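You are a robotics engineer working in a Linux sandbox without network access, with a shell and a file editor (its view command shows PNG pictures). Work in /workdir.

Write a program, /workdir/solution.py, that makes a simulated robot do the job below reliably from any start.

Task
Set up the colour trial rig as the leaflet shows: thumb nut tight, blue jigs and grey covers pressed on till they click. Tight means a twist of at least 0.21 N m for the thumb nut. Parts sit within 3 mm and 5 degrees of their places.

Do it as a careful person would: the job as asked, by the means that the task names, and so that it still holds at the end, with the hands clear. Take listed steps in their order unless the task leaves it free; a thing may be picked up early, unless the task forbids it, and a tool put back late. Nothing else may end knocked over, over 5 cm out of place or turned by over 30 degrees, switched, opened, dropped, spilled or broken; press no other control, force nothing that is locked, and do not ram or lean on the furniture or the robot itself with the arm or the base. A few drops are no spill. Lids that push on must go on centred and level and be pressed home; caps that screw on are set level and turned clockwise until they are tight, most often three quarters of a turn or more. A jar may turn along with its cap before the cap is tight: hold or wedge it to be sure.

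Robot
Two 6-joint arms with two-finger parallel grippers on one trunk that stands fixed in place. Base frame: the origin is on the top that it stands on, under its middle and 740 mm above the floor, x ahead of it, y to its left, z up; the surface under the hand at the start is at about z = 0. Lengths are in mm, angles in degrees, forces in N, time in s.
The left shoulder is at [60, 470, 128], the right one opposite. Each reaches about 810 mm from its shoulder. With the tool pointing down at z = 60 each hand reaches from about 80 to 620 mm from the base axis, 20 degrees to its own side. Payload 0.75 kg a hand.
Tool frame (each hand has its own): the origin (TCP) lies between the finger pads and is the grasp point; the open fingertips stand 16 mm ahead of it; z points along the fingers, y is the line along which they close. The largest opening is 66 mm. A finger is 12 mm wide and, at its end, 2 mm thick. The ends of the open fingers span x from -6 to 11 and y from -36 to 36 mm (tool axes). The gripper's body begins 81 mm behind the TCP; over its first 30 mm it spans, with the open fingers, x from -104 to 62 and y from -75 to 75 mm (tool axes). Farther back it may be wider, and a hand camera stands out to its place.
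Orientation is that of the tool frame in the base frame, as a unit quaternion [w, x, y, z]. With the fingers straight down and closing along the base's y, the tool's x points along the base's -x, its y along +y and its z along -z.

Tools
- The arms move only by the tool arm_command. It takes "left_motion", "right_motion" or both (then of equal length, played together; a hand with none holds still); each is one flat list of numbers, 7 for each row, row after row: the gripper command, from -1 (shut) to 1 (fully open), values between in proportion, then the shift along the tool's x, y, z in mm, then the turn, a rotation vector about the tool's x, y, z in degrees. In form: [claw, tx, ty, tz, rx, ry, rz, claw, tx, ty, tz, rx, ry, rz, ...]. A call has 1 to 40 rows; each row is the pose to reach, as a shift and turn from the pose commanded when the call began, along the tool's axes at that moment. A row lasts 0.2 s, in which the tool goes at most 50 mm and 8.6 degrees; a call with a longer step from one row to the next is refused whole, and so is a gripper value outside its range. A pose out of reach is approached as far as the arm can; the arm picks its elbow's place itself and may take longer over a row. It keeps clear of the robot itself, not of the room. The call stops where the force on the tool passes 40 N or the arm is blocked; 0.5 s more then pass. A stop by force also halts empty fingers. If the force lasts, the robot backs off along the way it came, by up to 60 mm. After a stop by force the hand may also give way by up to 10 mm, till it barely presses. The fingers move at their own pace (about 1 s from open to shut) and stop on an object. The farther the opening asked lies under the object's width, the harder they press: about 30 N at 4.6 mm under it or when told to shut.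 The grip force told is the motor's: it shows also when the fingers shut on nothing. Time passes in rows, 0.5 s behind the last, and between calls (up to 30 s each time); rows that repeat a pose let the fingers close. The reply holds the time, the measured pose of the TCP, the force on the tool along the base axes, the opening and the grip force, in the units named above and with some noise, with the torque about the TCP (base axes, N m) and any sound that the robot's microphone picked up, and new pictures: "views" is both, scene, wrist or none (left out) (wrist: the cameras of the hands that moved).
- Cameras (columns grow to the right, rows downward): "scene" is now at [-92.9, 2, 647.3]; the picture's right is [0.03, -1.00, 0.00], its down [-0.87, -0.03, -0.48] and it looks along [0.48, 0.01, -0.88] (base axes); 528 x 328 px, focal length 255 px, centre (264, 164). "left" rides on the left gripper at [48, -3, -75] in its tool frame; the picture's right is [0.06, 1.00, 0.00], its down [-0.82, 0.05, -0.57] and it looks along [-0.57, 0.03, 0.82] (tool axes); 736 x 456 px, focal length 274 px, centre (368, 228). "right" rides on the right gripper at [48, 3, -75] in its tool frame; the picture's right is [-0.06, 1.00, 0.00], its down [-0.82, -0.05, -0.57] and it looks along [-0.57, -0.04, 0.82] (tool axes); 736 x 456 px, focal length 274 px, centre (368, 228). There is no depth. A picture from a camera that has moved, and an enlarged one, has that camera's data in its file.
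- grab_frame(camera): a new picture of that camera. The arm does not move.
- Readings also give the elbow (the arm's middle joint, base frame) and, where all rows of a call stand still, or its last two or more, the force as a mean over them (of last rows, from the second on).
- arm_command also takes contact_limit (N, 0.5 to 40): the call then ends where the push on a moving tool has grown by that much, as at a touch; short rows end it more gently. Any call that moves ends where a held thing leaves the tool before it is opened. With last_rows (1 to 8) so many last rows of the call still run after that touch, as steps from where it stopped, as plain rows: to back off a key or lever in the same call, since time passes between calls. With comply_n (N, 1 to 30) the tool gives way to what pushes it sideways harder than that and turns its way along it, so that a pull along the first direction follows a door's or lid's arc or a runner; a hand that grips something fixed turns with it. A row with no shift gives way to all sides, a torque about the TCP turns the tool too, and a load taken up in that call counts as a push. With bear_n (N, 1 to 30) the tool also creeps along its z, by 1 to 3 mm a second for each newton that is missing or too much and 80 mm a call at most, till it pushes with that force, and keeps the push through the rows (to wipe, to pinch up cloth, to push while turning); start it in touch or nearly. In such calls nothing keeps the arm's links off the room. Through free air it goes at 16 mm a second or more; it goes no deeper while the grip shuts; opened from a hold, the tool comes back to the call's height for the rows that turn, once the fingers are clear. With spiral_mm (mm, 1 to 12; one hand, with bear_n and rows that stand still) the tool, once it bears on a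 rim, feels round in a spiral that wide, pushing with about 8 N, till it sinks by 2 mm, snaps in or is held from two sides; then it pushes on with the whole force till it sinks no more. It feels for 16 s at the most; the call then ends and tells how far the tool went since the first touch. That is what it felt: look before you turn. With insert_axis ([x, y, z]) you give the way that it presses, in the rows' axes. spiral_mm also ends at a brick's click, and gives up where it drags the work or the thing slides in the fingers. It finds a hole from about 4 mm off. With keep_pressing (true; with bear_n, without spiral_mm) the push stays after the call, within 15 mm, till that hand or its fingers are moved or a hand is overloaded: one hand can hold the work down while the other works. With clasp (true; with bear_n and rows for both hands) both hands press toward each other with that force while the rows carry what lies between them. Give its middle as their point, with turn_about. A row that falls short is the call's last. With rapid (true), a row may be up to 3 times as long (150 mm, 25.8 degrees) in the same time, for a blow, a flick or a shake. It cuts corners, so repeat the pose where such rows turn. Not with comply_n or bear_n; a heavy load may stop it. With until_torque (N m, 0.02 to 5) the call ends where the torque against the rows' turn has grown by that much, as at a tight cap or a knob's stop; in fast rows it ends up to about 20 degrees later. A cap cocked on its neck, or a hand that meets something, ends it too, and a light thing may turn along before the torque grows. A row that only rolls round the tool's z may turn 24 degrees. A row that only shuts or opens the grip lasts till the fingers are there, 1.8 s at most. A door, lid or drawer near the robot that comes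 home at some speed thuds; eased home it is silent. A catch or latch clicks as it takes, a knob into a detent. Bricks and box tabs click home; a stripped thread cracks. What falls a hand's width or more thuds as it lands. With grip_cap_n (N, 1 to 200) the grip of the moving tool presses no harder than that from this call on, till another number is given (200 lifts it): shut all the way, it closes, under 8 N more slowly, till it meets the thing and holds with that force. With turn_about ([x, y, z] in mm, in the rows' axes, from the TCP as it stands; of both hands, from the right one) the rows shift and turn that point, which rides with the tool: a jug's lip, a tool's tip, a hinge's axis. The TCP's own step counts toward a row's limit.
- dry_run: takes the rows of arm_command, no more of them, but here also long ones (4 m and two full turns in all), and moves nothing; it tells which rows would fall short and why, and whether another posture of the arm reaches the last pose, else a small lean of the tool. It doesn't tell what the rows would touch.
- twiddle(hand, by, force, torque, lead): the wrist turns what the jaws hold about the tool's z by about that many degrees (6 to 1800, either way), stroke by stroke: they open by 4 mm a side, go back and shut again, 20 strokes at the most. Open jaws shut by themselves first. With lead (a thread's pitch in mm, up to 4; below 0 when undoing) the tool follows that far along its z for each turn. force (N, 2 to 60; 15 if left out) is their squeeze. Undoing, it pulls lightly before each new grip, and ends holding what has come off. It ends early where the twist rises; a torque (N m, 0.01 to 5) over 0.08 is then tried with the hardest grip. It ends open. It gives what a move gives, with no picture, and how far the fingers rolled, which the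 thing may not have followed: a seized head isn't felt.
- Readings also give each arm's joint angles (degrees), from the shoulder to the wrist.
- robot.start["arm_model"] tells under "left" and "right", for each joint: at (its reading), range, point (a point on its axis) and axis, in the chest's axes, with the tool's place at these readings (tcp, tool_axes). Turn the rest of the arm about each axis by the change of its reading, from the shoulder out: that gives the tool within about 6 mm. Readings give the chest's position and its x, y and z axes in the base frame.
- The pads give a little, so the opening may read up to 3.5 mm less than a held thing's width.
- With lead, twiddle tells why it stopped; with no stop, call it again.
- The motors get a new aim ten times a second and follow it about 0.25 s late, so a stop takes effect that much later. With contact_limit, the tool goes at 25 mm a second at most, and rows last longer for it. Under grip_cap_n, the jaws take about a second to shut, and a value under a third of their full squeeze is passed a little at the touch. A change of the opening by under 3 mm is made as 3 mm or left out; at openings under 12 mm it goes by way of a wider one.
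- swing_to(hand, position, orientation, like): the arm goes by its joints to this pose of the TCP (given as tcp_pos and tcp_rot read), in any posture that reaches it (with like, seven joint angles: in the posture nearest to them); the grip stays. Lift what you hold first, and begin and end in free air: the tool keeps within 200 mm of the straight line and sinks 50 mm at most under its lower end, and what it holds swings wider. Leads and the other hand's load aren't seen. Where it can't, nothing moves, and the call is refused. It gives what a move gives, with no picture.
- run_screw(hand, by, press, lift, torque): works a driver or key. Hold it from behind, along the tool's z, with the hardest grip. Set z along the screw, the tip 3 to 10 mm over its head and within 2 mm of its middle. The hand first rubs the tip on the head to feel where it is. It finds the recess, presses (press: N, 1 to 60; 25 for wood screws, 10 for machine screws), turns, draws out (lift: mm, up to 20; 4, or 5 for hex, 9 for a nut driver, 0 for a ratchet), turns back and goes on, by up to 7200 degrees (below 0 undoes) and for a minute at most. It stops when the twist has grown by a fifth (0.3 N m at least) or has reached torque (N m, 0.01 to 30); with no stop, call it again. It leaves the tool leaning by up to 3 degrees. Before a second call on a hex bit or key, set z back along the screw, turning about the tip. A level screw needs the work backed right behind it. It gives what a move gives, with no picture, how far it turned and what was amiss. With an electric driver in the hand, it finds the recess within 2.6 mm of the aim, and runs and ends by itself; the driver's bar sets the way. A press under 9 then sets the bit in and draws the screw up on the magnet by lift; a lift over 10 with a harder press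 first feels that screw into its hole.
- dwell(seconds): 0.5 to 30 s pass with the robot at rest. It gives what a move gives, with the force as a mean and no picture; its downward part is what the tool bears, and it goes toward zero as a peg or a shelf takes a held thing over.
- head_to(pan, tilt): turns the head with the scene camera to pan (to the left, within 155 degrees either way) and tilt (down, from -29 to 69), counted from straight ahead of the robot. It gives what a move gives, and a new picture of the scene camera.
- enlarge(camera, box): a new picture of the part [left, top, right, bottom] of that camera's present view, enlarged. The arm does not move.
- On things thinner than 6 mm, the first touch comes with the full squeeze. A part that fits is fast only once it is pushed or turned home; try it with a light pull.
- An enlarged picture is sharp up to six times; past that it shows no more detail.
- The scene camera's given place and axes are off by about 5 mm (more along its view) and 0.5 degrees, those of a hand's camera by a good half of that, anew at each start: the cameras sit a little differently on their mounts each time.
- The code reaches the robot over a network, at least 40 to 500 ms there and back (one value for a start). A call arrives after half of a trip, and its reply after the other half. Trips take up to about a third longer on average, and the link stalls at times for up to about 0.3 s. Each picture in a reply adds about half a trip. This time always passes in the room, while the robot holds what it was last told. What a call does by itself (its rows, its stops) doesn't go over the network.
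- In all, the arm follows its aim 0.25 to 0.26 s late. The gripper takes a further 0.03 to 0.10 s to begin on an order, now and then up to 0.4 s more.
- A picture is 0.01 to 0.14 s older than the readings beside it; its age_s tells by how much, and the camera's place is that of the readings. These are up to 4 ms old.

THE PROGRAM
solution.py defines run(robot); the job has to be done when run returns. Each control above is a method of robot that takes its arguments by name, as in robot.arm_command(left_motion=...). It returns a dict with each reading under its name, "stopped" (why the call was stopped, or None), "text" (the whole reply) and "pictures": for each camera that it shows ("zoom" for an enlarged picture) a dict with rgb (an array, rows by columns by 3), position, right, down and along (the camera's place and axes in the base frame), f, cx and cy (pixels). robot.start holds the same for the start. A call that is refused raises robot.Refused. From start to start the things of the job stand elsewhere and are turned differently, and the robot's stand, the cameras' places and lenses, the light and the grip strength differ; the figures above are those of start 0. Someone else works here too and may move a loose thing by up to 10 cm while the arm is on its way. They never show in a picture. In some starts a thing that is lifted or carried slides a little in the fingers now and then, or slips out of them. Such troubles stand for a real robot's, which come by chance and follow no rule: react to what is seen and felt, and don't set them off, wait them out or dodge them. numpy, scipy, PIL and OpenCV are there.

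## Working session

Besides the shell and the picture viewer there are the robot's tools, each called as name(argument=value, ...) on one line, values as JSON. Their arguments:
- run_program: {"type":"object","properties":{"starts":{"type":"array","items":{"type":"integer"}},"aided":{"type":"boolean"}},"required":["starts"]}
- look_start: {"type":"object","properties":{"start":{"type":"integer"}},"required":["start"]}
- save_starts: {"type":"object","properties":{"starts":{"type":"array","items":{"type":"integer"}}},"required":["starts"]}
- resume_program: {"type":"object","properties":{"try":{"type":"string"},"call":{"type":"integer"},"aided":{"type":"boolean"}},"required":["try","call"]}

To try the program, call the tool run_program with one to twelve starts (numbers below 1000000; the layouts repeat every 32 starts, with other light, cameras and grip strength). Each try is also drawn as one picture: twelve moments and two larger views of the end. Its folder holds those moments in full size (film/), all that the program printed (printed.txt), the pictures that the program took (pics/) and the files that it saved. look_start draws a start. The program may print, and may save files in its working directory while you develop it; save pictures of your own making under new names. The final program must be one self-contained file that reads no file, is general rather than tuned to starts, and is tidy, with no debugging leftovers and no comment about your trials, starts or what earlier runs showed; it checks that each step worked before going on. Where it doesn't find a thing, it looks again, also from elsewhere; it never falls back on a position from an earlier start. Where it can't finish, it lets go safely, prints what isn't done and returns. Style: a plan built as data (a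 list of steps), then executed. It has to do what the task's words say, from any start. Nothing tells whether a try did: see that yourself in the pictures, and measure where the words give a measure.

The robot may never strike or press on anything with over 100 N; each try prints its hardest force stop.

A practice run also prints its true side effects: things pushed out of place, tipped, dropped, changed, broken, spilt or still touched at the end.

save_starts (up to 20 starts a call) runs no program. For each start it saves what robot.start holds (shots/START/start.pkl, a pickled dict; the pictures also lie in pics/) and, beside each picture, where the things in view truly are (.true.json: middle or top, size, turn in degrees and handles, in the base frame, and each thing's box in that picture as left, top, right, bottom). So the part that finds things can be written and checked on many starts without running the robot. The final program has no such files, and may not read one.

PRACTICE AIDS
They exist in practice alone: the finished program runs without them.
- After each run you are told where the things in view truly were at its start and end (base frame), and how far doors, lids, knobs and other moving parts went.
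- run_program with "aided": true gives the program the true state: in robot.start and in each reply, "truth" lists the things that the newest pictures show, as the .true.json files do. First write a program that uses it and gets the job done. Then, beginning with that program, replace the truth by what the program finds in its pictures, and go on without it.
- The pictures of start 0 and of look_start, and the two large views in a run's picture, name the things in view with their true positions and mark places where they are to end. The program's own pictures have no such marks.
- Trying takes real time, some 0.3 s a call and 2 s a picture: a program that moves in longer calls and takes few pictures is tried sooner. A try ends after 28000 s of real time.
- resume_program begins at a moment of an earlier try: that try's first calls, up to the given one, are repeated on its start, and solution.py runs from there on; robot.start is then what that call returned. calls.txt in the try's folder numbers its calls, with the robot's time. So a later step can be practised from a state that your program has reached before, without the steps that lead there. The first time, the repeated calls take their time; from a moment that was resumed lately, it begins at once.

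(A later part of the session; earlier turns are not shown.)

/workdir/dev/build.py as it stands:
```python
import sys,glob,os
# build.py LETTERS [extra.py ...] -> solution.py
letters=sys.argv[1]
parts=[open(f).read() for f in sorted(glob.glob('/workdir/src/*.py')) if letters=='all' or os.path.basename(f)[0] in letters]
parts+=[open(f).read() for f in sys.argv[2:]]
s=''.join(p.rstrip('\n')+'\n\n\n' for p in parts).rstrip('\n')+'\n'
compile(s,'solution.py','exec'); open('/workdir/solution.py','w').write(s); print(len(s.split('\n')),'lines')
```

```bash
cd /workdir && cat src/i_cell.py src/j_skills.py
```

```text
# --------------------------------------------------------------------------
# The work cell: what is known about it, and looking at it with the hands
# --------------------------------------------------------------------------


WALL = np.mgrid[FAR_EDGE:FAR_EDGE + 1, -900:900:12, 8:400:12].reshape(3, -1).T

SEARCH_ROUND = ((0, 0), (150, 0), (0, -200), (220, -330), (0, -480), (-170, -330), (-170, 0), (0, 200), (-170, 280),
                (220, 300))  # points of the table to look at for a lost thing, counted from the rig


def farthest_apart(postures, count):
    """A varied choice of postures, in an order that is short to go through."""
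    Q, weights = np.array(postures), np.array([2, 2, 1.5, 1, 1.3, 0.5])
    chosen = [np.abs(Q - np.median(Q, 0)).sum(1).argmin()]
    while len(chosen) < min(count, len(Q)):
        chosen.append(np.min([np.linalg.norm((Q - Q[k]) * weights, axis=1) for k in chosen], 0).argmax())
    order = [chosen.pop(0)]
    while chosen:
        order.append(chosen.pop(np.argmin([np.abs(Q[k] - Q[order[-1]]).max() for k in chosen])))
    return Q[order]


class Cell:
    def __init__(self, robot, seats):
        self.robot, self.seats = robot, seats
        self.arms = [Arm(robot, "left"), Arm(robot, "right")]
        self.things, self.rig, self.clutter = [], None, np.zeros((0, 3))
        self.upset = set()  # kinds of which a thing may have fallen over
        self.at_work, self.sightings = None, []
        self.scene, self.scene_error = None, np.eye(4)

    # What is where

    def standing(self):
        """The things that are in no hand."""
        held = [arm.load.thing for arm in self.arms if arm.load]
        return [t for t in self.things if t not in held]

    def forget(self, thing):
        """Gives up what is known of a thing, which may have fallen anywhere."""
        self.upset.add(thing.kind)
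        self.things = [t for t in self.things if t is not thing]

    @property
    def clicks(self):
        return sum(arm.clicks for arm in self.arms)

    def loose(self, kind=None):
        return [t for t in self.standing() if t.loose and kind in (None, t.kind)]

    def obstacles(self, *ignored):
        wall = [WALL + (t.T[0, 3], 0, 0) for t in self.things if t.kind is LEAFLET]
        return Obstacles([self.clutter, TRUNK.cloud] + wall + [t.cloud for t in self.standing() if t not in ignored])

    def neighbours(self, thing):
        return [(t.shape, t.T) for t in self.standing() if t is not thing and t.kind is not LEAFLET
                and np.linalg.norm(t.middle - thing.middle) < t.shape.radius + thing.shape.radius + 60]

    # Moving about

    @staticmethod
    def parking(arm):
        return arm.solve(shift(200, -520 * arm.side, 300) @ DOWN)

    def park(self):
        if self.at_work:
            self.travel(self.at_work, self.parking(self.at_work))
            self.at_work = None

    def travel(self, arm, goal, opening=None, margin=ROOMY):
        """Takes an arm to a posture, with the other one out of its way."""
        if self.at_work is not arm:
            self.park()
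            self.at_work = arm
        widest = arm.width if arm.load else max(arm.width, opening or 0)
        arm.sweep(route(arm, goal, self.obstacles(), widest, margin), opening=opening)

    def viewpoints(self, arm, target, distance, tilts, margin):
        """Postures in free air from which the hand's camera sees a point."""
        obstacles, postures = self.obstacles(), []
        for azimuth, tilt, roll in itertools.product(range(0, 360, 30), tilts, range(0, 360, 45)):
            q = arm.solve(gazing(arm, target, distance, azimuth, tilt, roll), 8)
            if (q is not None and abs(q[3]) < 80 and abs(q[5]) < 150
                    and obstacles.clearance(arm, q, FULL_OPENING, reach=margin) >= margin):
                postures.append(q)
        return postures

    def visit(self, thing, count):
        """Takes a hand to places from which a thing on the rig shows well, at a slant, and yields it at each."""
        points, others = thing.cloud[::len(thing.cloud) // 40 + 1], self.neighbours(thing)
        options, visited = [], []
        for arm in self.arms:
            for q in self.viewpoints(arm, thing.middle, 190, (35, 50), 25):
                eye = (arm.tool(q) @ arm.mount)[:3, 3]
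                met = np.min([shape.entry(T, eye, unit(points - eye))[0] for shape, T in others], 0)
                hidden = np.mean(met < np.linalg.norm(points - eye, axis=1) - 8)
                options.append((10 * hidden + strain(q) + (arm is not self.at_work), arm, q, eye))
        for _, arm, q, eye in sorted(options, key=lambda option: option[0]):
            if len(visited) < count and all(np.linalg.norm(eye - other) > 90 for other in visited):
                visited.append(eye)
                self.travel(arm, q, FULL_OPENING)
                yield arm

    # Looking with the scene camera

    def scene_view(self):
        view = View(self.scene, camera_pose(self.scene) @ self.scene_error)
        view.screens = [(TRUNK, np.eye(4))] + [limb for arm in self.arms for limb in arm.limbs()]
        return view

    def survey(self, pan=0):
        self.park()
        overview = self.robot.head_to(pan=pan, tilt=58)["pictures"]["scene"]
        tiles = [self.robot.enlarge(camera="scene", box=tile)["pictures"]["zoom"] for tile in TILES]
        self.scene = stitched(overview, tiles)
        self.read_scene()

    def read_scene(self):
        view = self.scene_view()
        missing = {kind: 1 for kind in FIXTURES if not any(t.kind is kind for t in self.things)}
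        if missing:
            self.things += find(Overhead(view, self.things), missing, self.things)
            self.rig = next((t for t in self.things if t.kind is BASE), None)
        self.clutter = self.take_stock(view).clutter(self.things)

    def align_scene(self):
        """Corrects the scene camera's place, so that it shows the rig where the hands found it."""
        view = self.scene_view()
        given, points = view.T, corners((-85, 85), (-85, 85), [30])
        pixels = view.project(apply(self.rig.surveyed, points))

        def misfit(twist):
            view.T = given @ from_twist(twist)
            return np.r_[(view.project(apply(self.rig.T, points)) - pixels).ravel() / 0.5, twist / (4, 4, 7, 0.5, 0.5, 0.5)]

        self.scene_error = from_twist(least_squares(misfit, np.zeros(6)).x)
        self.things = [self.rig]
        self.read_scene()

    def take_stock(self, view, centre=None, radius=np.inf):
        """Brings the loose things up to date: all of them, or those that a hand sees round a point."""
        close = centre is not None
        old = [t for t in self.loose() if not close or np.linalg.norm(t.middle - centre) < radius]
        known = [t for t in self.standing() if t not in old]
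        flat = Overhead(view, known)
        region = BENCH & (np.linalg.norm(GRID - view.on_level(view.project(centre), 0), axis=2) < radius) if close else BENCH
        self.things = [t for t in self.things if t not in old]
        wanted = {kind: kind.count - sum(t.kind is kind for t in self.things) for kind in PARTS}
        found = find(flat, wanted, known, region, self.upset, old)
        for new in found:
            same = [t for t in old if t.kind is new.kind and np.linalg.norm(t.middle - new.middle) < 25]
            thing = min(same, key=lambda t: np.linalg.norm(t.middle - new.middle), default=new)
            if close or not thing.seen_close or np.linalg.norm(thing.middle - new.middle) > 8:
                thing.T, thing.seen_close = new.T, close
            thing.merit = new.merit
            self.things.append(thing)
            self.clutter = self.clutter[np.linalg.norm((self.clutter - thing.middle)[:, :2], axis=1) > thing.shape.radius + 15]
            old = [t for t in old if t is not thing]
        for thing in old:
            if not flat.refutes(thing) and sum(t.kind is thing.kind for t in self.things) < thing.kind.count:
                thing.merit = 0.0
                self.things.append(thing)
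        return flat

    # Looking with the hands

    def view(self, arm):
        view = hand_view(arm, arm.picture())
        view.screens = [(TRUNK, np.eye(4))] + ([(arm.load.shape, arm.pose @ arm.load.grip)] if arm.load else [])
        return view

    def calibrate(self, arm):
        """Looks at the base from many sides, to learn where the hand and its camera truly are."""
        for q in farthest_apart(self.viewpoints(arm, apply(self.rig.T, (0, 0, 30)), 250, (10, 25, 40), 45), 9):
            self.travel(arm, q, FULL_OPENING, margin=35)
            view = self.view(arm)
            found = seek_landmark(BASE.shape, self.rig.T, view, 20 if arm.calibrated else 46)
            if found.support > 0.65:
                self.sightings.append(Sighting(arm, arm.joints, self.rig, view, found))
                adjust(self.arms, self.sightings)
                arm.calibrated = sum(s.arm is arm for s in self.sightings) >= 3

    def look_for(self, thing, arm):
        """Looks at a loose thing from where the hand is. Returns whether it is there."""
        view, centre = self.view(arm), thing.middle
        for radius in (thing.shape.radius + 65, 200):
            self.take_stock(view, centre, radius)
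            if thing in self.things:
                return thing.merit > 0
        return False

    def search(self, kind):
        """Goes over the table with the hands' cameras till a loose thing of a kind shows."""
        self.upset.add(kind)
        for x, y in SEARCH_ROUND:
            target = self.rig.T[:3, 3] + (x, y, 0)
            postures = [(arm, q) for arm in self.arms for q in self.viewpoints(arm, target, 300, (0, 15, 30), 25)]
            if postures and not self.loose(kind):
                arm, q = min(postures, key=lambda option: strain(option[1]) + 5 * option[0].tool(option[1])[2, 2])
                self.travel(arm, q, FULL_OPENING)
                self.take_stock(self.view(arm), target, 240)

    def drift(self, view):
        """The small move that takes the rig from where it is known to where this view shows it."""
        members = [t for t in self.things if t is self.rig or (t.seat and t.kind not in (JIG, COVER))]
        assembly = joined([(t.shape, inv(self.rig.T) @ t.T) for t in members])
        others = [(t.shape, t.T) for t in self.things if t.seat and t not in members]
        found = fit(assembly, self.rig.T, [view], (1.5, 1.5, 1, 0.25, 0.25, 0.3), (8, 5, 4, 3, 3), others)
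        return found.T @ inv(self.rig.T)

    def refit(self, thing, view, sigma, T=None):
        """Fits a thing near its known pose, or near T."""
        return fit(thing.shape, thing.T if T is None else T, [view], sigma, (12, 8, 6, 4, 3, 3), self.neighbours(thing))

    def check_grip(self, arm, view):
        """Measures how the load lies in the hand; it may have slid along the pads, or swung or rolled between them."""
        load, tool, view.screens = arm.load, arm.pose, []

        def measured(T):
            return fit(load.shape, T, [view], (2, 0.6, 2, 1, 3, 1), (12, 8, 6, 4, 3, 3), frame=tool)

        down = -tool[2, :3] * (1, 0, 1)
        slides = [tool @ from_twist(np.r_[down * mm, 0, turn, 0]) @ inv(tool)
                  for mm in (0, 4, 8) for turn in (0, -9, 9, -18, 18)]
        rolls = (0, -7, 7, -14, 14, -21, 21) if load.thing.kind in (SHIELD, JIG) else (0,)
        found = measured(tool @ load.grip)
        for changes in (zip(slides[:1] * 6, rolls[1:]), zip(slides[1:], [0] * 14), itertools.product(slides[1:], rolls[1:])):
            if found.support < 0.8:
                best = max((measured(slide @ tool @ load.grip @ rz(roll)) for slide, roll in changes),
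                           key=lambda other: other.support, default=found)
                found = best if best.support > found.support + 0.06 else found
        if found.support < 0.5:
            raise Trouble("the %s lies badly in the hand" % load.thing.kind.name)
        load.grip = inv(tool) @ found.T
        view.screens = [(TRUNK, np.eye(4)), (load.shape, found.T)]
        return found
# --------------------------------------------------------------------------
# Taking things and putting them down
# --------------------------------------------------------------------------


def takeable(arms, thing, obstacles, limit=np.inf):
    return any(best_stance(arm, thing, grasp, alike(thing.kind, thing.T), obstacles, 0, limit - grasp.cost)
               for grasp in thing.kind.grasps for arm in arms)


def clearing(cell, things):
    """A move that takes one of some things out of the way, or None."""
    for thing in things:
        obstacles = cell.obstacles(thing)
        spots = [s for s in free_spots(thing, obstacles, cell.rig) if np.linalg.norm(s[0] - thing.middle[:2]) > 90]
        as_it_lies = Destination(thing, releases(thing, spots, [thing.kind.lie(thing.T)]), obstacles)
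        move = righting(thing, spots, obstacles).move(cell.arms, thing.T) or as_it_lies.move(cell.arms, thing.T)
        if move:
            return move
    return None


def hemmed_in(cell):
    """The loose things that the hands could not take once the rig has grown up to their turn."""
    found, grown_up = [], []
    for kind, group in itertools.groupby(cell.seats, lambda seat: seat.kind):
        grown_up += [apply(cell.rig.T @ seat.T, kind.shape.cloud) for seat in group]
        fixed = Obstacles(grown_up + [TRUNK.cloud] + [t.cloud for t in cell.things if not t.loose])
        found += [t for t in cell.loose(kind)
                  if np.linalg.norm(t.middle - cell.rig.middle) < 260 and not takeable(cell.arms, t, fixed, 6)]
    return found


def next_move(cell, kind, goals, lift):
    """The best move toward getting a thing of a kind to one of the goals: straight there, or by way of the table."""
    arms, loose = cell.arms, cell.loose()
    on_rig = lying_over(Thing(kind, goals[0][0]), goals[0][0], loose) + lying_over(cell.rig, cell.rig.T, loose)
    in_the_way = [t for t in on_rig if t.kind is not kind]
    covered = {t: lying_over(t, t.T, loose) for t in [t for t in on_rig if t.kind is kind][:1] or cell.loose(kind)}
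    things = [t for t in covered if not covered[t]]
    move = clearing(cell, in_the_way or ([] if things else sum(covered.values(), [])))
    if move:
        return move

    def options(thing):
        """Ways to move a thing, the shortest first."""
        obstacles = cell.obstacles(thing)
        direct = Destination(thing, goals, obstacles, lift, final=True)
        yield direct.move(arms, thing.T, EASY[True])
        spots = free_spots(thing, obstacles, cell.rig)
        righted = righting(thing, spots, obstacles)
        yield righted.move(arms, thing.T, EASY[False])
        yield restaging(arms, thing, spots, obstacles, (direct, righted)).move(arms, thing.T) if takeable(
            arms, thing, obstacles) else None
        yield direct.move(arms, thing.T) or righted.move(arms, thing.T)

    things = things or list(covered)
    for moves in zip(*map(options, things)):
        if any(moves):
            return min(filter(None, moves), key=lambda m: m.cost - m.thing.seen_close + 3 * (m.thing.merit == 0))
    for thing in things:
        move = clearing(cell, sorted((t for t in loose if t is not thing and np.linalg.norm(t.middle - thing.middle) < 130),
                                     key=lambda t: np.linalg.norm(t.middle - thing.middle)))
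        if move:
            return move
    raise Trouble("no way to take a %s" % kind.name)


def close_in(arm, T, back):
    """Goes to the tool pose T along the fingers, from that far back."""
    arm.settle(T @ shift(z=12 - back), 2, 3)
    arm.glide(T @ shift(z=-14), 12)
    arm.settle(T @ shift(z=-12), 2, 5, 2)
    arm.glide(T, 5)
    arm.settle(T, 1.2, 0.9, 3)


def grip(cell, thing, pick):
    """Shuts the fingers on a thing, coming from the stance's hover."""
    arm = pick.arm
    close_in(arm, pick.place @ pick.grasp.T, np.linalg.norm(pick.way(pick.empty)))
    arm.set_opening(0)
    if not -6 < arm.width - pick.grasp.width < 3:
        raise Trouble("the %s was missed" % thing.kind.name)
    arm.load = Load(thing, inv(pick.grasp.T), pick)


def confirmed(cell, move):
    """Looks at the thing from the hover. Returns the move fitted to what is seen, or None if it has to be planned anew."""
    thing, pick = move.thing, move.pick
    cell.travel(pick.arm, pick.empty, pick.opening)
    if not cell.look_for(thing, pick.arm):
        thing.failures[pick.arm, pick.grasp] += 1
        if sum(thing.failures.values()) > 2:
            cell.forget(thing)
        return None
    place = min((T for T, _ in alike(thing.kind, thing.T)), key=lambda T: np.abs(T - pick.place)[:3, :3].sum())
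    change = to_twist(inv(pick.place) @ place)
    if np.linalg.norm(change[:3]) > 15 or np.linalg.norm(change[3:]) > 12:
        return None
    pick = stance(pick.arm, thing, pick.grasp, place, cell.obstacles(thing))
    if pick and abs(pick.opening - pick.arm.opening) > 2:
        pick.arm.set_opening(pick.opening)
    return pick and move._replace(pick=pick)


def let_go(put):
    """Opens the fingers and draws them back."""
    arm = put.arm
    if arm.load:
        arm.load.thing.T = arm.pose @ arm.load.grip
    arm.set_opening(put.opening)
    arm.load = None
    arm.glide(shift(*put.way(put.empty)) @ arm.pose, 12)


def set_down(cell, put):
    """Lays the load on the table and looks how it has come to lie."""
    arm, load, thing = put.arm, put.arm.load, put.arm.load.thing
    cell.travel(arm, put.loaded)
    with contextlib.suppress(Trouble):
        cell.check_grip(arm, cell.view(arm))
    T = put.place @ put.grasp.T
    lowest = [apply(place, thing.shape.points)[:, 2].min() for place in (put.place, T @ load.grip)]
    T = shift(z=lowest[0] - lowest[1]) @ T
    arm.glide(shift(z=6) @ T, 10)
    arm.glide(shift(z=-0.5) @ T, 4, free=False)
    let_go(put)
    lie = thing.kind.lie(thing.T)
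    cell.upset |= {thing.kind} if lie not in thing.kind.usual else set()
    level = min((rx(lie) @ rz(yaw) for yaw in thing.kind.turns), key=lambda R: angle_between(R[2, :3], thing.T[2, :3]))
    thing.T = about(thing.middle, swing(thing.T[:3, :3] @ level[2, :3], UP)) @ thing.T
    thing.T = shift(z=-apply(thing.T, thing.shape.points)[:, 2].min()) @ thing.T
    cell.look_for(thing, arm)


def carry_out(cell, move):
    """Takes a thing up, and puts it down again unless the move is final. Returns whether it was where it was expected."""
    move = confirmed(cell, move)
    if move is None:
        return False
    thing, pick, arm = move.thing, move.pick, move.pick.arm
    thing.failures[arm, pick.grasp] += 1
    grip(cell, thing, pick)
    cell.check_grip(arm, cell.view(arm))
    arm.glide(shift(*pick.way(pick.loaded)) @ arm.pose, 12)
    if not move.final:
        set_down(cell, move.put)
        thing.failures.clear()
    return True


def fetch(cell, kind, goals, lift):
    """Takes up a thing of a kind so that it can go to one of the goals. Returns the stance for that."""
    for _ in range(12):
        if not cell.loose(kind):
            cell.upset.add(kind)
            cell.survey()
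            cell.search(kind)
        if not cell.loose(kind):
            raise Trouble("no %s is to be seen" % kind.name)
        move = next_move(cell, kind, goals, lift)
        if carry_out(cell, move) and move.final:
            return move.put
    raise Trouble("no %s could be taken up" % kind.name)


def make_safe(cell):
    """After a trouble: puts a load back where it was taken from, and draws the hand clear."""
    arm = cell.at_work
    if arm is None:
        return
    if arm.holds():
        rise(cell, arm, UP)
        set_down(cell, arm.load.origin)
    elif arm.load:
        cell.forget(arm.load.thing)
        arm.load = None
    elif arm.squeeze > 5 and arm.width > 3:
        arm.set_opening(arm.width + 10)
    rise(cell, arm, -arm.pose[:3, 2])


def rise(cell, arm, direction):
    """Moves in a straight line till the hand and its load are in free air."""
    obstacles, goal = cell.obstacles(), None
    for distance in range(0, 130, 10):
        q = arm.solve(shift(*(direction * distance)) @ arm.pose, 1)
        if q is None:
            break
        goal = arm.tool(q)
        if obstacles.clearance(arm, q, arm.width, arm.load) >= ROOMY:
            break
    if goal is not None:
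        arm.glide(goal, 8, free=False)
```

```bash
cd /workdir && cat src/k_assembly.py src/l_plan.py; cat dev/harness.py
```

```text
# --------------------------------------------------------------------------
# Checking the parts on the rig
# --------------------------------------------------------------------------

LEANS = (0, 10, -10, 20, -20, 30, -30)
HOLDS = {JIG: [g for along in (15, -15) for g in from_above(88, 4, 20, (0, 180), LEANS, along)],
         COVER: from_above(19, 5, 25.2, (0, 180), LEANS)}  # for turning and pressing a part on its seat
SURE, UNSURE = (1, 1, 0.6, 0.3, 0.3, 4), (1.5, 1.5, 4, 1.5, 1.5, 4)


class Seat:
    """A place on the rig. On its way down the part may land on a rim at the heights catches, and stops at rest.
    A part that sits on another has that one's seat as its host."""

    def __init__(self, name, kind, T, catches, rest=0.0, host=None):
        self.name, self.kind, self.T, self.catches, self.rest, self.host = name, kind, T, catches, rest, host
        self.thing, self.clicks_before, self.done = None, 0, set()

    def redo(self, action):
        self.done = {step for step in self.done if step.action is not action}

    def turn(self, angle):
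        """Notes that the part has turned on its spindle."""
        for seat in filter(None, (self, self.host)):
            seat.thing.T = seat.thing.T @ rz(angle)

    def vacate(self):
        """Counts the part as loose again, and its steps as undone."""
        self.thing.seat, self.thing, self.done = None, None, set()


def sight(cell, seat, view, expected, sigma):
    """Fits a part on the rig; it may have been turned, or have stuck on its way down. None if it does not show clearly."""
    def clarity(found):
        return found.support * min(found.count / 45, 1)

    found = cell.refit(seat.thing, view, sigma, expected)
    if found.support < 0.7:
        changes = [shift(z=catch - seat.rest) for catch in seat.catches]
        changes += [rz(yaw) for yaw in range(-80, 81, 10) if yaw and seat.kind in HOLDS]
        best = max((cell.refit(seat.thing, view, sigma, expected @ change) for change in changes), key=clarity)
        found = best if clarity(best) > max(found.support + 0.15, 0.65) else found
    return found.T if clarity(found) > 0.55 else None


def locate(cell, seat, view):
    """The pose of a part on the rig, as the hand that took the view has to go by."""
    expected = cell.drift(view) @ seat.thing.T
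    seen = sight(cell, seat, view, expected, SURE)
    seen = expected if seen is None else seen
    turn, top = heading((inv(expected) @ seen)[:3, 0]), seat.kind.shape.points[:, 2].max() * UP
    seat.turn(turn)
    if abs(turn) > 8:
        seat.redo(turn_round)
        raise Trouble("the %s has been turned" % seat.name)
    return shift(*apply(seen, top)[:2], (apply(expected, top) - top)[2]) @ rz(heading(seen[:3, 0]))


def inspect(cell, seat, slanted=False):
    """Makes sure that a part is on its seat, from where the hand is or else from other sides. Returns its height over it."""
    thing, goal, T = seat.thing, cell.rig.T @ seat.T, None
    here = [cell.at_work] if cell.at_work and not slanted else []
    for arm in itertools.chain(here, cell.visit(thing, 3)):
        view = cell.view(arm)
        drift = cell.drift(view)
        seen = sight(cell, seat, view, drift @ thing.T, UNSURE)
        if seen is None:
            continue
        T, ray = inv(drift) @ seen, unit(apply(seen, thing.shape.centre) - view.eye)
        off = apply(T, thing.shape.centre) - apply(goal, thing.shape.centre)
        off -= ray * (off[:2] @ ray[:2]) / (ray[:2] @ ray[:2] + 0.05)  # distance is what a picture tells least well
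        if np.hypot(*off[:2]) < 3.5 and -5 < off[2] < seat.rest + 5 and angle_between(T[:3, 2], UP) < 6:
            seat.turn(heading((inv(thing.T) @ T)[:3, 0]))
            return off[2]
    seat.vacate()
    if T is None:
        cell.forget(thing)
    else:
        thing.T = T
    raise Trouble("the %s is not in its place" % seat.name)


# --------------------------------------------------------------------------
# Putting the rig together
# --------------------------------------------------------------------------

SEARCH = [(0, 0), (0, 0)] + [tuple(ring(radius, 0, n=6)[k, :2]) for radius in (1.3, 2.5) for k in (0, 3, 1, 4, 2, 5)]
PITCH, STROKE, TWIST = 1.25, 165, 0.33


def align(cell, put, seat):
    """Hovers over the seat, measuring both the grip and the rig. Returns the pose that the load is to reach."""
    arm, load = put.arm, put.arm.load
    on_host = seat.host and inv(seat.host.thing.T) @ put.place
    for _ in range(2):
        view = cell.view(arm)
        cell.check_grip(arm, view)
        place = locate(cell, seat.host, view) @ on_host if seat.host else cell.drift(view) @ put.place
        arm.glide(shift(z=seat.catches[0] + 7) @ place @ inv(load.grip), 10)
    return place


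def thread_on(arm, seat, place):
    """Lowers the load past each catch, trying a little to the sides where it lands on a rim."""
    def above(height, aside=(0, 0)):
        return shift(*aside, height) @ place @ inv(arm.load.grip)

    for catch in seat.catches:
        for aside in SEARCH:
            if catch == seat.catches[0]:
                arm.settle(above(catch + 3, aside), 0.5, 2)
            else:
                arm.glide(above(catch + 3, aside), 5, free=False)
            arm.glide(above(catch - 8, aside), 3, free=False)
            if (arm.pose @ arm.load.grip)[2, 3] - place[2, 3] < catch - 3.5:
                break
        else:
            raise Trouble("the %s does not go on" % seat.name)
    arm.glide(above(seat.rest - 1), 5, free=False)


def put_on(cell, seat):
    """Fetches a part and slides it down onto its seat."""
    kind, goal = seat.kind, cell.rig.T @ seat.T
    if seat.host:
        goal = seat.host.thing.T @ inv(seat.host.T) @ seat.T
    goals = [(goal @ rz(yaw), abs(yaw) / 180) for yaw in range(-180, 180, 15)] if kind is JIG else alike(kind, goal)
    put = fetch(cell, kind, goals, seat.catches[0])
    arm, thing = put.arm, put.arm.load.thing
    cell.travel(arm, put.loaded)
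    seat.clicks_before = cell.clicks
    try:
        thread_on(arm, seat, align(cell, put, seat))
    except Trouble:
        if arm.holds():
            if seat.host:
                seat.host.redo(turn_round)
            raise
    let_go(put)
    thing.T, thing.seat, seat.thing = shift(z=seat.rest) @ (goal if seat.host else put.place), seat, thing
    thing.failures.clear()
    inspect(cell, seat)


def upright(arm, point, roll):
    """The posture with the tool straight down at a point, and the wrist rolled clockwise by so much."""
    return np.r_[arm.posture(shift(*point) @ rz(heading(point - arm.shoulder)) @ DOWN)[:5], roll * arm.side]


def over_nut(cell, seat):
    """Brings the open fingers round the nut, with the wrist wound back. Returns the arm and its TCP's place."""
    point = seat.thing.T[:3, 3] + (FINGERTIP + 1.5) * UP
    arm = min(cell.arms, key=lambda a: np.linalg.norm(point - a.shoulder))
    cell.travel(arm, upright(arm, point + 60 * UP, -STROKE), 42)
    point[:2] = locate(cell, seat, cell.view(arm))[:2, 3]
    close_in(arm, arm.tool(upright(arm, point, -STROKE)), 60)
    return arm, point


def off_nut(arm):
    arm.set_opening(42)
    arm.glide(shift(z=60) @ arm.pose, 12)


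def set_height(cell, seat, height):
    seat.thing.T[2, 3] = (cell.rig.T @ seat.T)[2, 3] + np.clip(height, 0, seat.rest)


def run_down(cell, seat):
    """Turns the nut with a light grip, stroke by stroke, till it meets the shield."""
    arm, point = over_nut(cell, seat)
    lowest = (cell.rig.T @ seat.T)[2, 3] + FINGERTIP + 1.5
    for _ in range(10):
        arm.set_opening(0, most=12)
        point[2] = max(point[2] - PITCH * STROKE / 180, lowest)
        try:
            arm.sweep([upright(arm, point, STROKE)], free=False, until_torque=0.12)
        except Stopped:
            break
        arm.set_opening(42)
        arm.sweep([upright(arm, point, -STROKE)])
    set_height(cell, seat, point[2] - lowest)
    off_nut(arm)
    height = inspect(cell, seat, slanted=True)
    set_height(cell, seat, height)
    if height > 2.5:
        raise Trouble("the thumb nut is not down")


def tighten(cell, seat):
    """Twists the nut with a firm grip, a little at a time, till the wrist feels that it is tight."""
    arm, point = over_nut(cell, seat)
    arm.set_opening(0)
    for roll in np.arange(2 - STROKE, 0, 2):
        arm.follow([upright(arm, point, roll)], free=False)
        if -arm.moment @ arm.pose[:3, 2] >= TWIST:
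            set_height(cell, seat, 0)
            off_nut(arm)
            return
    seat.redo(run_down)
    raise Trouble("the thumb nut is not tight")


def stances_at(cell, thing):
    """The stances in which a hand can take hold of a part on its seat."""
    obstacles = cell.obstacles(thing)
    found = [stance(arm, thing, grasp, thing.T, obstacles, None) for arm in cell.arms for grasp in HOLDS[thing.kind]]
    for hold in filter(None, found):
        hold.cost += hold.grasp.cost + 2 * thing.failures[hold.arm, hold.grasp]
        yield hold


def strokes(cell, thing, turns):
    """Ways to turn a seated part by one of some angles, or as far as an arm can: (cost, angle, first and last stance)."""
    obstacles = cell.obstacles(thing)
    for first, turn in itertools.product(stances_at(cell, thing), turns):
        arm, grasp = first.arm, first.grasp
        angles, last = [], arm.solve(thing.T @ grasp.T)
        for angle in np.linspace(0, turn, int(abs(turn) / 6) + 2)[1:]:
            q = arm.solve(thing.T @ rz(angle) @ grasp.T, 6)
            if q is None or np.abs(q - last).max() > 25 or obstacles.clearance(arm, q, first.opening, reach=3) < 3:
                break
            angles, last = [angle] + angles, q
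        for angle in angles:
            end = stance(arm, thing, grasp, thing.T @ rz(angle), obstacles, None)
            if end:
                yield abs(turn - angle) / 6 + max(first.cost, end.cost + grasp.cost), angle, first, end
                break


def take_hold(cell, seat, hold, force):
    """Grips a part on its seat. Returns the part's pose as that hand sees it."""
    arm = hold.arm
    seat.thing.failures[arm, hold.grasp] += 1
    cell.travel(arm, hold.empty, hold.opening)
    seen = locate(cell, seat, cell.view(arm))
    close_in(arm, seen @ hold.grasp.T, np.linalg.norm(hold.way(hold.empty)))
    arm.set_opening(0, most=force)
    if abs(arm.width - hold.grasp.width) > 4:
        raise Trouble("the %s was missed" % seat.name)
    return seen


def turn_round(cell, seat):
    """Looks at a jig or a cover, and turns it on its spindle till it points as in the leaflet."""
    thing, goal = seat.thing, cell.rig.T @ seat.T
    for _ in range(8):
        inspect(cell, seat)
        off = heading((inv(thing.T) @ goal)[:3, 0])
        if abs(off) < 2:
            return
        turns = [off] + [off - 360 * np.sign(off)] * int(abs(off) > 120)
        best = min(strokes(cell, thing, turns), key=lambda option: option[0], default=None)
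        if best is None:
            break
        _, _, first, end = best
        arm, grasp = first.arm, first.grasp
        seen = take_hold(cell, seat, first, 15)
        turn = best[1] + heading((inv(thing.T) @ first.place)[:3, 0])
        arm.follow([arm.posture(seen @ rz(turn * share) @ grasp.T) for share in eased(abs(turn) / 6)], free=False)
        seat.turn(turn)
        let_go(end)
        thing.failures[arm, grasp] -= 1
    raise Trouble("the %s is turned wrongly" % seat.name)


def press_home(cell, seat):
    """Holds a part firmly and presses it down, harder and harder till it clicks; else it is to be put on anew."""
    for _ in range(2):
        if cell.clicks > seat.clicks_before:
            break
        hold = min(stances_at(cell, seat.thing), key=lambda option: option.cost, default=None)
        if hold is None:
            raise Trouble("no way to press the %s" % seat.name)
        arm = hold.arm
        take_hold(cell, seat, hold, 200)
        q, start = arm.q, arm.pose[:3, 3]
        with contextlib.suppress(Stopped):
            for force in range(4, 46, 3):
                arm.follow([q], free=False, push=(0, 0, -force), rest=2)
                if cell.clicks > seat.clicks_before or np.linalg.norm(arm.pose[:3, 3] - start) > 9:
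                    break
        arm.follow([arm.q], free=False)
        let_go(hold)
    if cell.clicks == seat.clicks_before:
        seat.vacate()
        raise Trouble("the %s has not clicked" % seat.name)
    set_height(cell, seat, 0)
# --------------------------------------------------------------------------
# The plan
# --------------------------------------------------------------------------

CORNERS = dict(zip(("far left", "near left", "far right", "near right"), PINS))
ATTEMPTS = 6
Step = collections.namedtuple("Step", "title action seat")


def find_rig(cell, _):
    """Folds the arms away and looks over the table, from other angles too if the base does not show."""
    for arm in cell.arms:
        arm.sweep([cell.parking(arm)])
    for pan in (0, -20, 20):
        cell.survey(pan)
        if cell.rig:
            return
    raise Trouble("the base is not to be seen")


def calibrate(cell, _):
    for arm in reversed(cell.arms):
        if not arm.calibrated:
            cell.calibrate(arm)
    if not all(arm.calibrated for arm in cell.arms):
        raise Trouble("the hands' cameras do not find the base")
    cell.park()
    cell.align_scene()


def make_room(cell, _):
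    """Moves aside the parts that the growing rig would shut in."""
    for _ in range(6):
        move = clearing(cell, hemmed_in(cell))
        if move is None:
            return
        carry_out(cell, move)


def stand_clear(cell, _):
    cell.park()


def make_seats():
    def four(name, kind, height, catches, rest=0.0, hosts=(None,) * 4):
        return [Seat("%s %s" % (corner, name), kind, shift(*at, height) @ rz(-90), catches, rest, host)
                for (corner, at), host in zip(CORNERS.items(), hosts)]

    jigs = four("jig", JIG, 80.3, (30.7,), 0.7)
    return [Seat("drive wheel", WHEEL, shift(z=30), (62, 25)), *four("spindle", SPINDLE, 30, (22,)),
            Seat("spray shield", SHIELD, shift(z=55), (56, 37, 26)), Seat("thumb nut", NUT, shift(z=74), (18,), 7.5),
            *four("cone", CONE, 57.3, (54, 23)), *jigs, *four("cover", COVER, 151.6, (29,), 1, jigs)]


def make_plan(seats):
    base = Seat("base", BASE, np.eye(4), ())
    fastening = {NUT: [("run down", run_down), ("tighten", tighten)],
                 JIG: [("turn", turn_round), ("press home", press_home), ("straighten", turn_round)],
                 COVER: [("press home", press_home), ("straighten", turn_round)]}
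    plan = [Step("find the base", find_rig, base), Step("calibrate the hands", calibrate, base),
            Step("make room round the base", make_room, base)]
    plan += [Step("%s the %s" % (verb, seat.name), action, seat)
             for seat in seats for verb, action in [("put on", put_on)] + fastening.get(seat.kind, [])]
    plan += [Step("check the %s" % seat.name, turn_round, seat) for seat in seats if seat.kind is COVER]
    return plan + [Step("take the hands clear", stand_clear, base)]


def recover(cell):
    """Brings the hands to safety after a trouble, and looks at the table anew."""
    for _ in range(3):
        try:
            make_safe(cell)
            cell.survey()
            return
        except (Trouble, cell.robot.Refused, ValueError) as trouble:
            print("While recovering:", trouble)


def run(robot):
    seats = make_seats()
    cell, plan, failures = Cell(robot, seats), make_plan(seats), collections.Counter()
    while True:
        undone = [step for step in plan if step not in step.seat.done]
        if not undone or failures[undone[0]] == ATTEMPTS:
            break
        step = undone[0]
        try:
            step.action(cell, step.seat)
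            step.seat.done.add(step)
        except (Trouble, robot.Refused, ValueError) as trouble:
            print("Could not %s: %s." % (step.title, trouble))
            failures[step] += 1
            recover(cell)
    print("Not done: %s." % "; ".join(step.title for step in undone) if undone else "The rig is set up.")
import pickle,os,time,base64,zlib,sys,re,traceback
np.set_printoptions(precision=2,suppress=True,linewidth=190)
LOG=[]; OUT=open('trace.txt','w'); NCALL=[0]; T00=time.process_time()
def say(*a): print('[%d]'%NCALL[0],*a,file=OUT,flush=True)
class Proxy:
    def __init__(s,r): s.r=r; s.start=r.start; s.Refused=r.Refused; s.truth={}
    def __getattr__(s,n):
        f=getattr(s.r,n)
        def g(**k):
            NCALL[0]+=1; o=f(**k)
            extra={x:o[x] for x in o if not(x.startswith(('left','right','chest','head')) or x in('text','pictures','clock','stopped','truth','taken','stops so far'))}
            if n!='enlarge' and (o.get('stopped') or extra) or 'out of reach' in o['text']: say('   !!',n,o.get('stopped'),extra,'OOR' if 'out of reach' in o['text'] else '')
            if n in('twiddle',) or re.search('click|thud|sound|crack',o['text']): say('   TEXT',' | '.join(l for l in o['text'].split('\n') if not l.startswith(('left_','right_','chest','head ','truth')))[:600])
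            if n=='grab_frame' and NCALL[0]<19: say('KEYS',list(o))
            if o.get('truth'): TRUTH[:]=o['truth']
            return o
        return g
TRUTH=[]
def short(T):
    return '(%.1f %.1f %.1f | tilt %.1f yaw %.1f)'%(*T[:3,3],angle_between(T[:3,2],UP),heading(T[:3,0]))
def overlay(tag,view,items):
    im=view.rgb.copy()
    for shape,T,col in items:
        P=outline(shape,T,view,3.0)[0]
        for u,v in view.project(apply(T,P)): im[int(v),int(u)]=col
    cv2.putText(im,'%d %s'%(NCALL[0],tag),(3,14),0,0.5,(255,255,0),1,cv2.LINE_AA)
    cv2.imwrite('v_%04d_%s.jpg'%(NCALL[0],tag.replace(' ','_')),im[...,::-1],[cv2.IMWRITE_JPEG_QUALITY,88])
def wrapm(cls,name):
    def deco(h):
        f=getattr(cls,name); setattr(cls,name,lambda s,*a,**k:h(f,s,*a,**k))
    return deco
def wrapf(name):
    def deco(h):
        if name in globals(): f=globals()[name]; globals()[name]=lambda *a,**k:h(f,*a,**k)
    return deco
@wrapm(Arm,'follow')
def _(f,s,path,*a,**k):
    try: f(s,path,*a,**k)
    finally:
        G=s.tool(path[-1]); P=s.pose; e=to_twist(inv(G)@P)
        say('  %s n=%d to'%(s.name[0],len(path)),G[:3,3].round(1),'err',(P[:3,3]-G[:3,3]).round(1),'%.1fdeg'%np.linalg.norm(e[3:]),'F',s.force.round(0),'Mz %.2f'%s.moment[2],'w %.1f'%s.width,k.get('push',''))
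MOT=[]
@wrapm(Arm,'send')
def _(f,s,aims,*a,**k):
    c=s.command; j=s.joints; r=False
    try: f(s,aims,*a,**k); r=True
    finally: MOT.append(dict(call=NCALL[0],arm=s.name,step=inv(c)@aims[-1],j0=j,j=s.joints,ok=r,stand=s.stand,force=s.force,n=len(aims),load=s.load and s.load.thing.kind.name,clock=s.reply['clock']))
@wrapm(Arm,'learn')
def _(f,s,goal,lead,travel):
    MOT[-1].update(goal=goal-s.offsets,lead=lead,travel=travel); f(s,goal,lead,travel)
@wrapm(Arm,'set_opening')
def _(f,s,o,*a,**k):
    P=s.pose; r=f(s,o,*a,**k); say('  open %.1f -> %.1f  %.0fN moved'%(o,s.width,s.squeeze),(s.pose[:3,3]-P[:3,3]).round(1)); return r
def listing(s): return [(t.kind.name,t.T,t.seat and t.seat.name,t.merit,t.seen_close) for t in s.things]
@wrapm(Cell,'view')
def _(f,s,arm):
    v=f(s,arm); LOG.append(dict(call=NCALL[0],arm=arm.name,jpg=cv2.imencode('.png',v.rgb)[1],T=v.T,f=v.f,c=v.c,tool=arm.pose,width=arm.width,load=arm.load and (arm.load.thing.kind.name,arm.load.grip),things=listing(s),truth=list(TRUTH),upset=[k.name for k in s.upset])); return v
@wrapm(Cell,'take_stock')
def _(f,s,view,centre=None,radius=np.inf):
    before={t:t.middle for t in s.things}; t0=time.process_time(); r=f(s,view,centre,radius)
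    L=[t for t in s.loose() if centre is None or t not in before or np.linalg.norm(t.middle-centre)<radius]
    say(' stock %.1fs'%(time.process_time()-t0),'; '.join('%s %.2f %s t%.0f %s'%(t.kind.name.split()[-1],t.merit,t.middle.round().astype(int),angle_between(t.T[:3,2],UP),'d%.1f'%np.linalg.norm(t.middle-before[t]) if t in before else 'NEW') for t in L),*['GONE '+t.kind.name for t in before if t not in s.things])
    overlay('stock',view,[(t.shape,t.T,(0,255,0) if t.merit else (255,0,0)) for t in L])
    if centre is None: LOG.append(dict(call=NCALL[0],arm='scene',jpg=cv2.imencode('.jpg',view.rgb,[cv2.IMWRITE_JPEG_QUALITY,97])[1],T=view.T,f=view.f,c=view.c,things=listing(s),upset=[k.name for k in s.upset]))
    return r
FITS=[]
@wrapm(Cell,'refit')
def _(f,s,thing,view,*a,**k):
    F=f(s,thing,view,*a,**k); FITS.append(F); return F
@wrapf('sight')
def _(f,cell,seat,view,expected,sigma):
    FITS.clear(); T=f(cell,seat,view,expected,sigma); F=next((x for x in FITS if x.T is T),FITS[0]); c=seat.thing.shape.centre
    say(' sight',seat.name,'%.2f n=%d'%(F.support,F.count),'NONE' if T is None else 'WIDE' if F is not FITS[0] else '',short(F.T),'moved',(apply(F.T,c)-apply(expected,c)).round(1)); overlay('sight',view,[(seat.thing.shape,F.T,(0,255,0) if T is not None else (255,0,0))]); return T
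@wrapm(Cell,'check_grip')
def _(f,s,arm,view,*a,**k):
    g=arm.load.grip
    try: F=f(s,arm,view,*a,**k)
    except Trouble: overlay('gripfail',view,[(arm.load.shape,arm.pose@g,(255,0,0))]); raise
    say(' grip %.2f n=%d'%(F.support,F.count),'change',to_twist(arm.load.grip@inv(g)).round(1)); sc,view.screens=view.screens,[]; overlay('grip',view,[(arm.load.shape,F.T,(0,255,0))]); view.screens=sc; return F
@wrapm(Cell,'drift')
def _(f,s,view,*a,**k):
    D=f(s,view,*a,**k); say(' drift',to_twist(inv(s.rig.T)@D@s.rig.T).round(2)); return D
@wrapf('next_move')
def _(f,*a,**k):
    t0=time.process_time(); m=f(*a,**k); say('MOVE %.1fs'%(time.process_time()-t0),m.thing.kind.name,m.thing.middle.round(),m.pick.arm.name,'final' if m.final else 'to %s'%short(m.put.place),'cost %.1f grasp %d'%(m.cost,m.thing.kind.grasps.index(m.pick.grasp)),'open',m.pick.opening,m.put.opening,m.pick.empty.round(0),m.put.loaded.round(0)); return m
@wrapf('carry_out')
def _(f,cell,m):
    if not m.final: say('CARRY',m.thing.kind.name,m.pick.arm.name,'grasp',m.thing.kind.grasps.index(m.pick.grasp),short(m.pick.place),'to',short(m.put.place))
    return f(cell,m)
@wrapf('inspect')
def _(f,cell,seat,*a,**k):
    r=f(cell,seat,*a,**k); say('INSPECT',seat.name,'h %.1f yaw %.1f'%(r,heading(seat.thing.T[:3,0])),[(t['centre'],t['yaw'],t['tilt']) for t in truly(seat.kind.name,seat.thing.middle) if np.linalg.norm(t['centre']-seat.thing.middle)<25]); return r
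KINDS={k.name:k for k in list(globals().values()) if isinstance(k,Kind)}
def snapshot(cell,tag,extra=None):
    st=dict(call=NCALL[0],arms=[{k:v for k,v in a.__dict__.items() if k not in('robot','reply','load')} for a in cell.arms],things=listing(cell),clutter=cell.clutter.astype('f2'),at=cell.at_work and cell.at_work.name,upset=[k.name for k in cell.upset],scene_error=cell.scene_error,extra=extra)
    pickle.dump(st,open('state_%04d_%s.pkl'%(NCALL[0],tag.replace(' ','_')),'wb')); say('== state',tag,'cpu %.0f'%(time.process_time()-T00))
def restore(robot,st,seats):
    cell=Cell.__new__(Cell); cell.robot=robot; cell.arms=[]; cell.sightings=[]; cell.scene=None
    for d in st['arms']: a=Arm.__new__(Arm); a.__dict__.update(d); a.robot=robot; a.load=None; cell.arms.append(a)
    cell.things=[]
    for n,T,seat,merit,close in st['things']:
        t=Thing(KINDS[n],T,merit); t.seen_close=close; cell.things.append(t)
        if seat: t.seat=next(x for x in seats if x.name==seat); t.seat.thing=t
    cell.rig=next(t for t in cell.things if t.kind is BASE); cell.clutter=st['clutter'].astype(float); cell.at_work=next((a for a in cell.arms if a.name==st['at']),None); NCALL[0]=st['call']
    cell.upset={KINDS[n] for n in st['upset']}; cell.scene_error=st['scene_error']
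    return cell
def finish(): pickle.dump(MOT,open('mot.pkl','wb')); pickle.dump(LOG,open('log.pkl','wb')); OUT.flush()
STATE=None
def truly(name,near=None):
    L=[t for t in TRUTH if name in t['name']]
    if near is not None: L=sorted(L,key=lambda t:np.linalg.norm(np.array(t['centre'])[:len(near)]-near))[:1]
    return [{k:v for k,v in t.items() if k not in('name','box')} for t in L]

def wrap_step(name):
    f=globals()[name]
    def g(cell,seat):
        say('STEP',name,seat.name,'cpu %.0f'%(time.process_time()-T00))
        try: f(cell,seat)
        except Exception as e: say('TROUBLE',e,'@',[(x.name,x.lineno) for x in traceback.extract_tb(e.__traceback__) if x.name not in('_','<lambda>','g')][-4:]); raise
        if 0: say('  TRUE',[(t['centre'],t['yaw'],t['tilt'],t['foot_top_z']) for t in truly(seat.kind.name,seat.thing.middle) if np.linalg.norm(t['centre']-seat.thing.middle)<25])
    globals()[name]=g
for n in 'find_rig calibrate make_room put_on run_down tighten turn_round press_home check_rig stand_clear'.split():
    if n in globals(): wrap_step(n)
run0=run; print0=print; NP=[0]
def print(*a,**k):
    if 'file' in k: return print0(*a,**k)
    say('PRINT',*a); NP[0]+=1; t=' '.join(map(str,a))
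    if NP[0]<5 or t.startswith(('Not done','The rig')): print0(t[:90])
def run(robot):
    try: run0(Proxy(robot))
    except Exception: say('CRASH',traceback.format_exc()); print0(traceback.format_exc()[-300:])
    finish()
```

```bash
cd /workdir && python3 dev/build.py all dev/harness.py && cp -r src /tmp/src_030
```

```text
2371 lines
```

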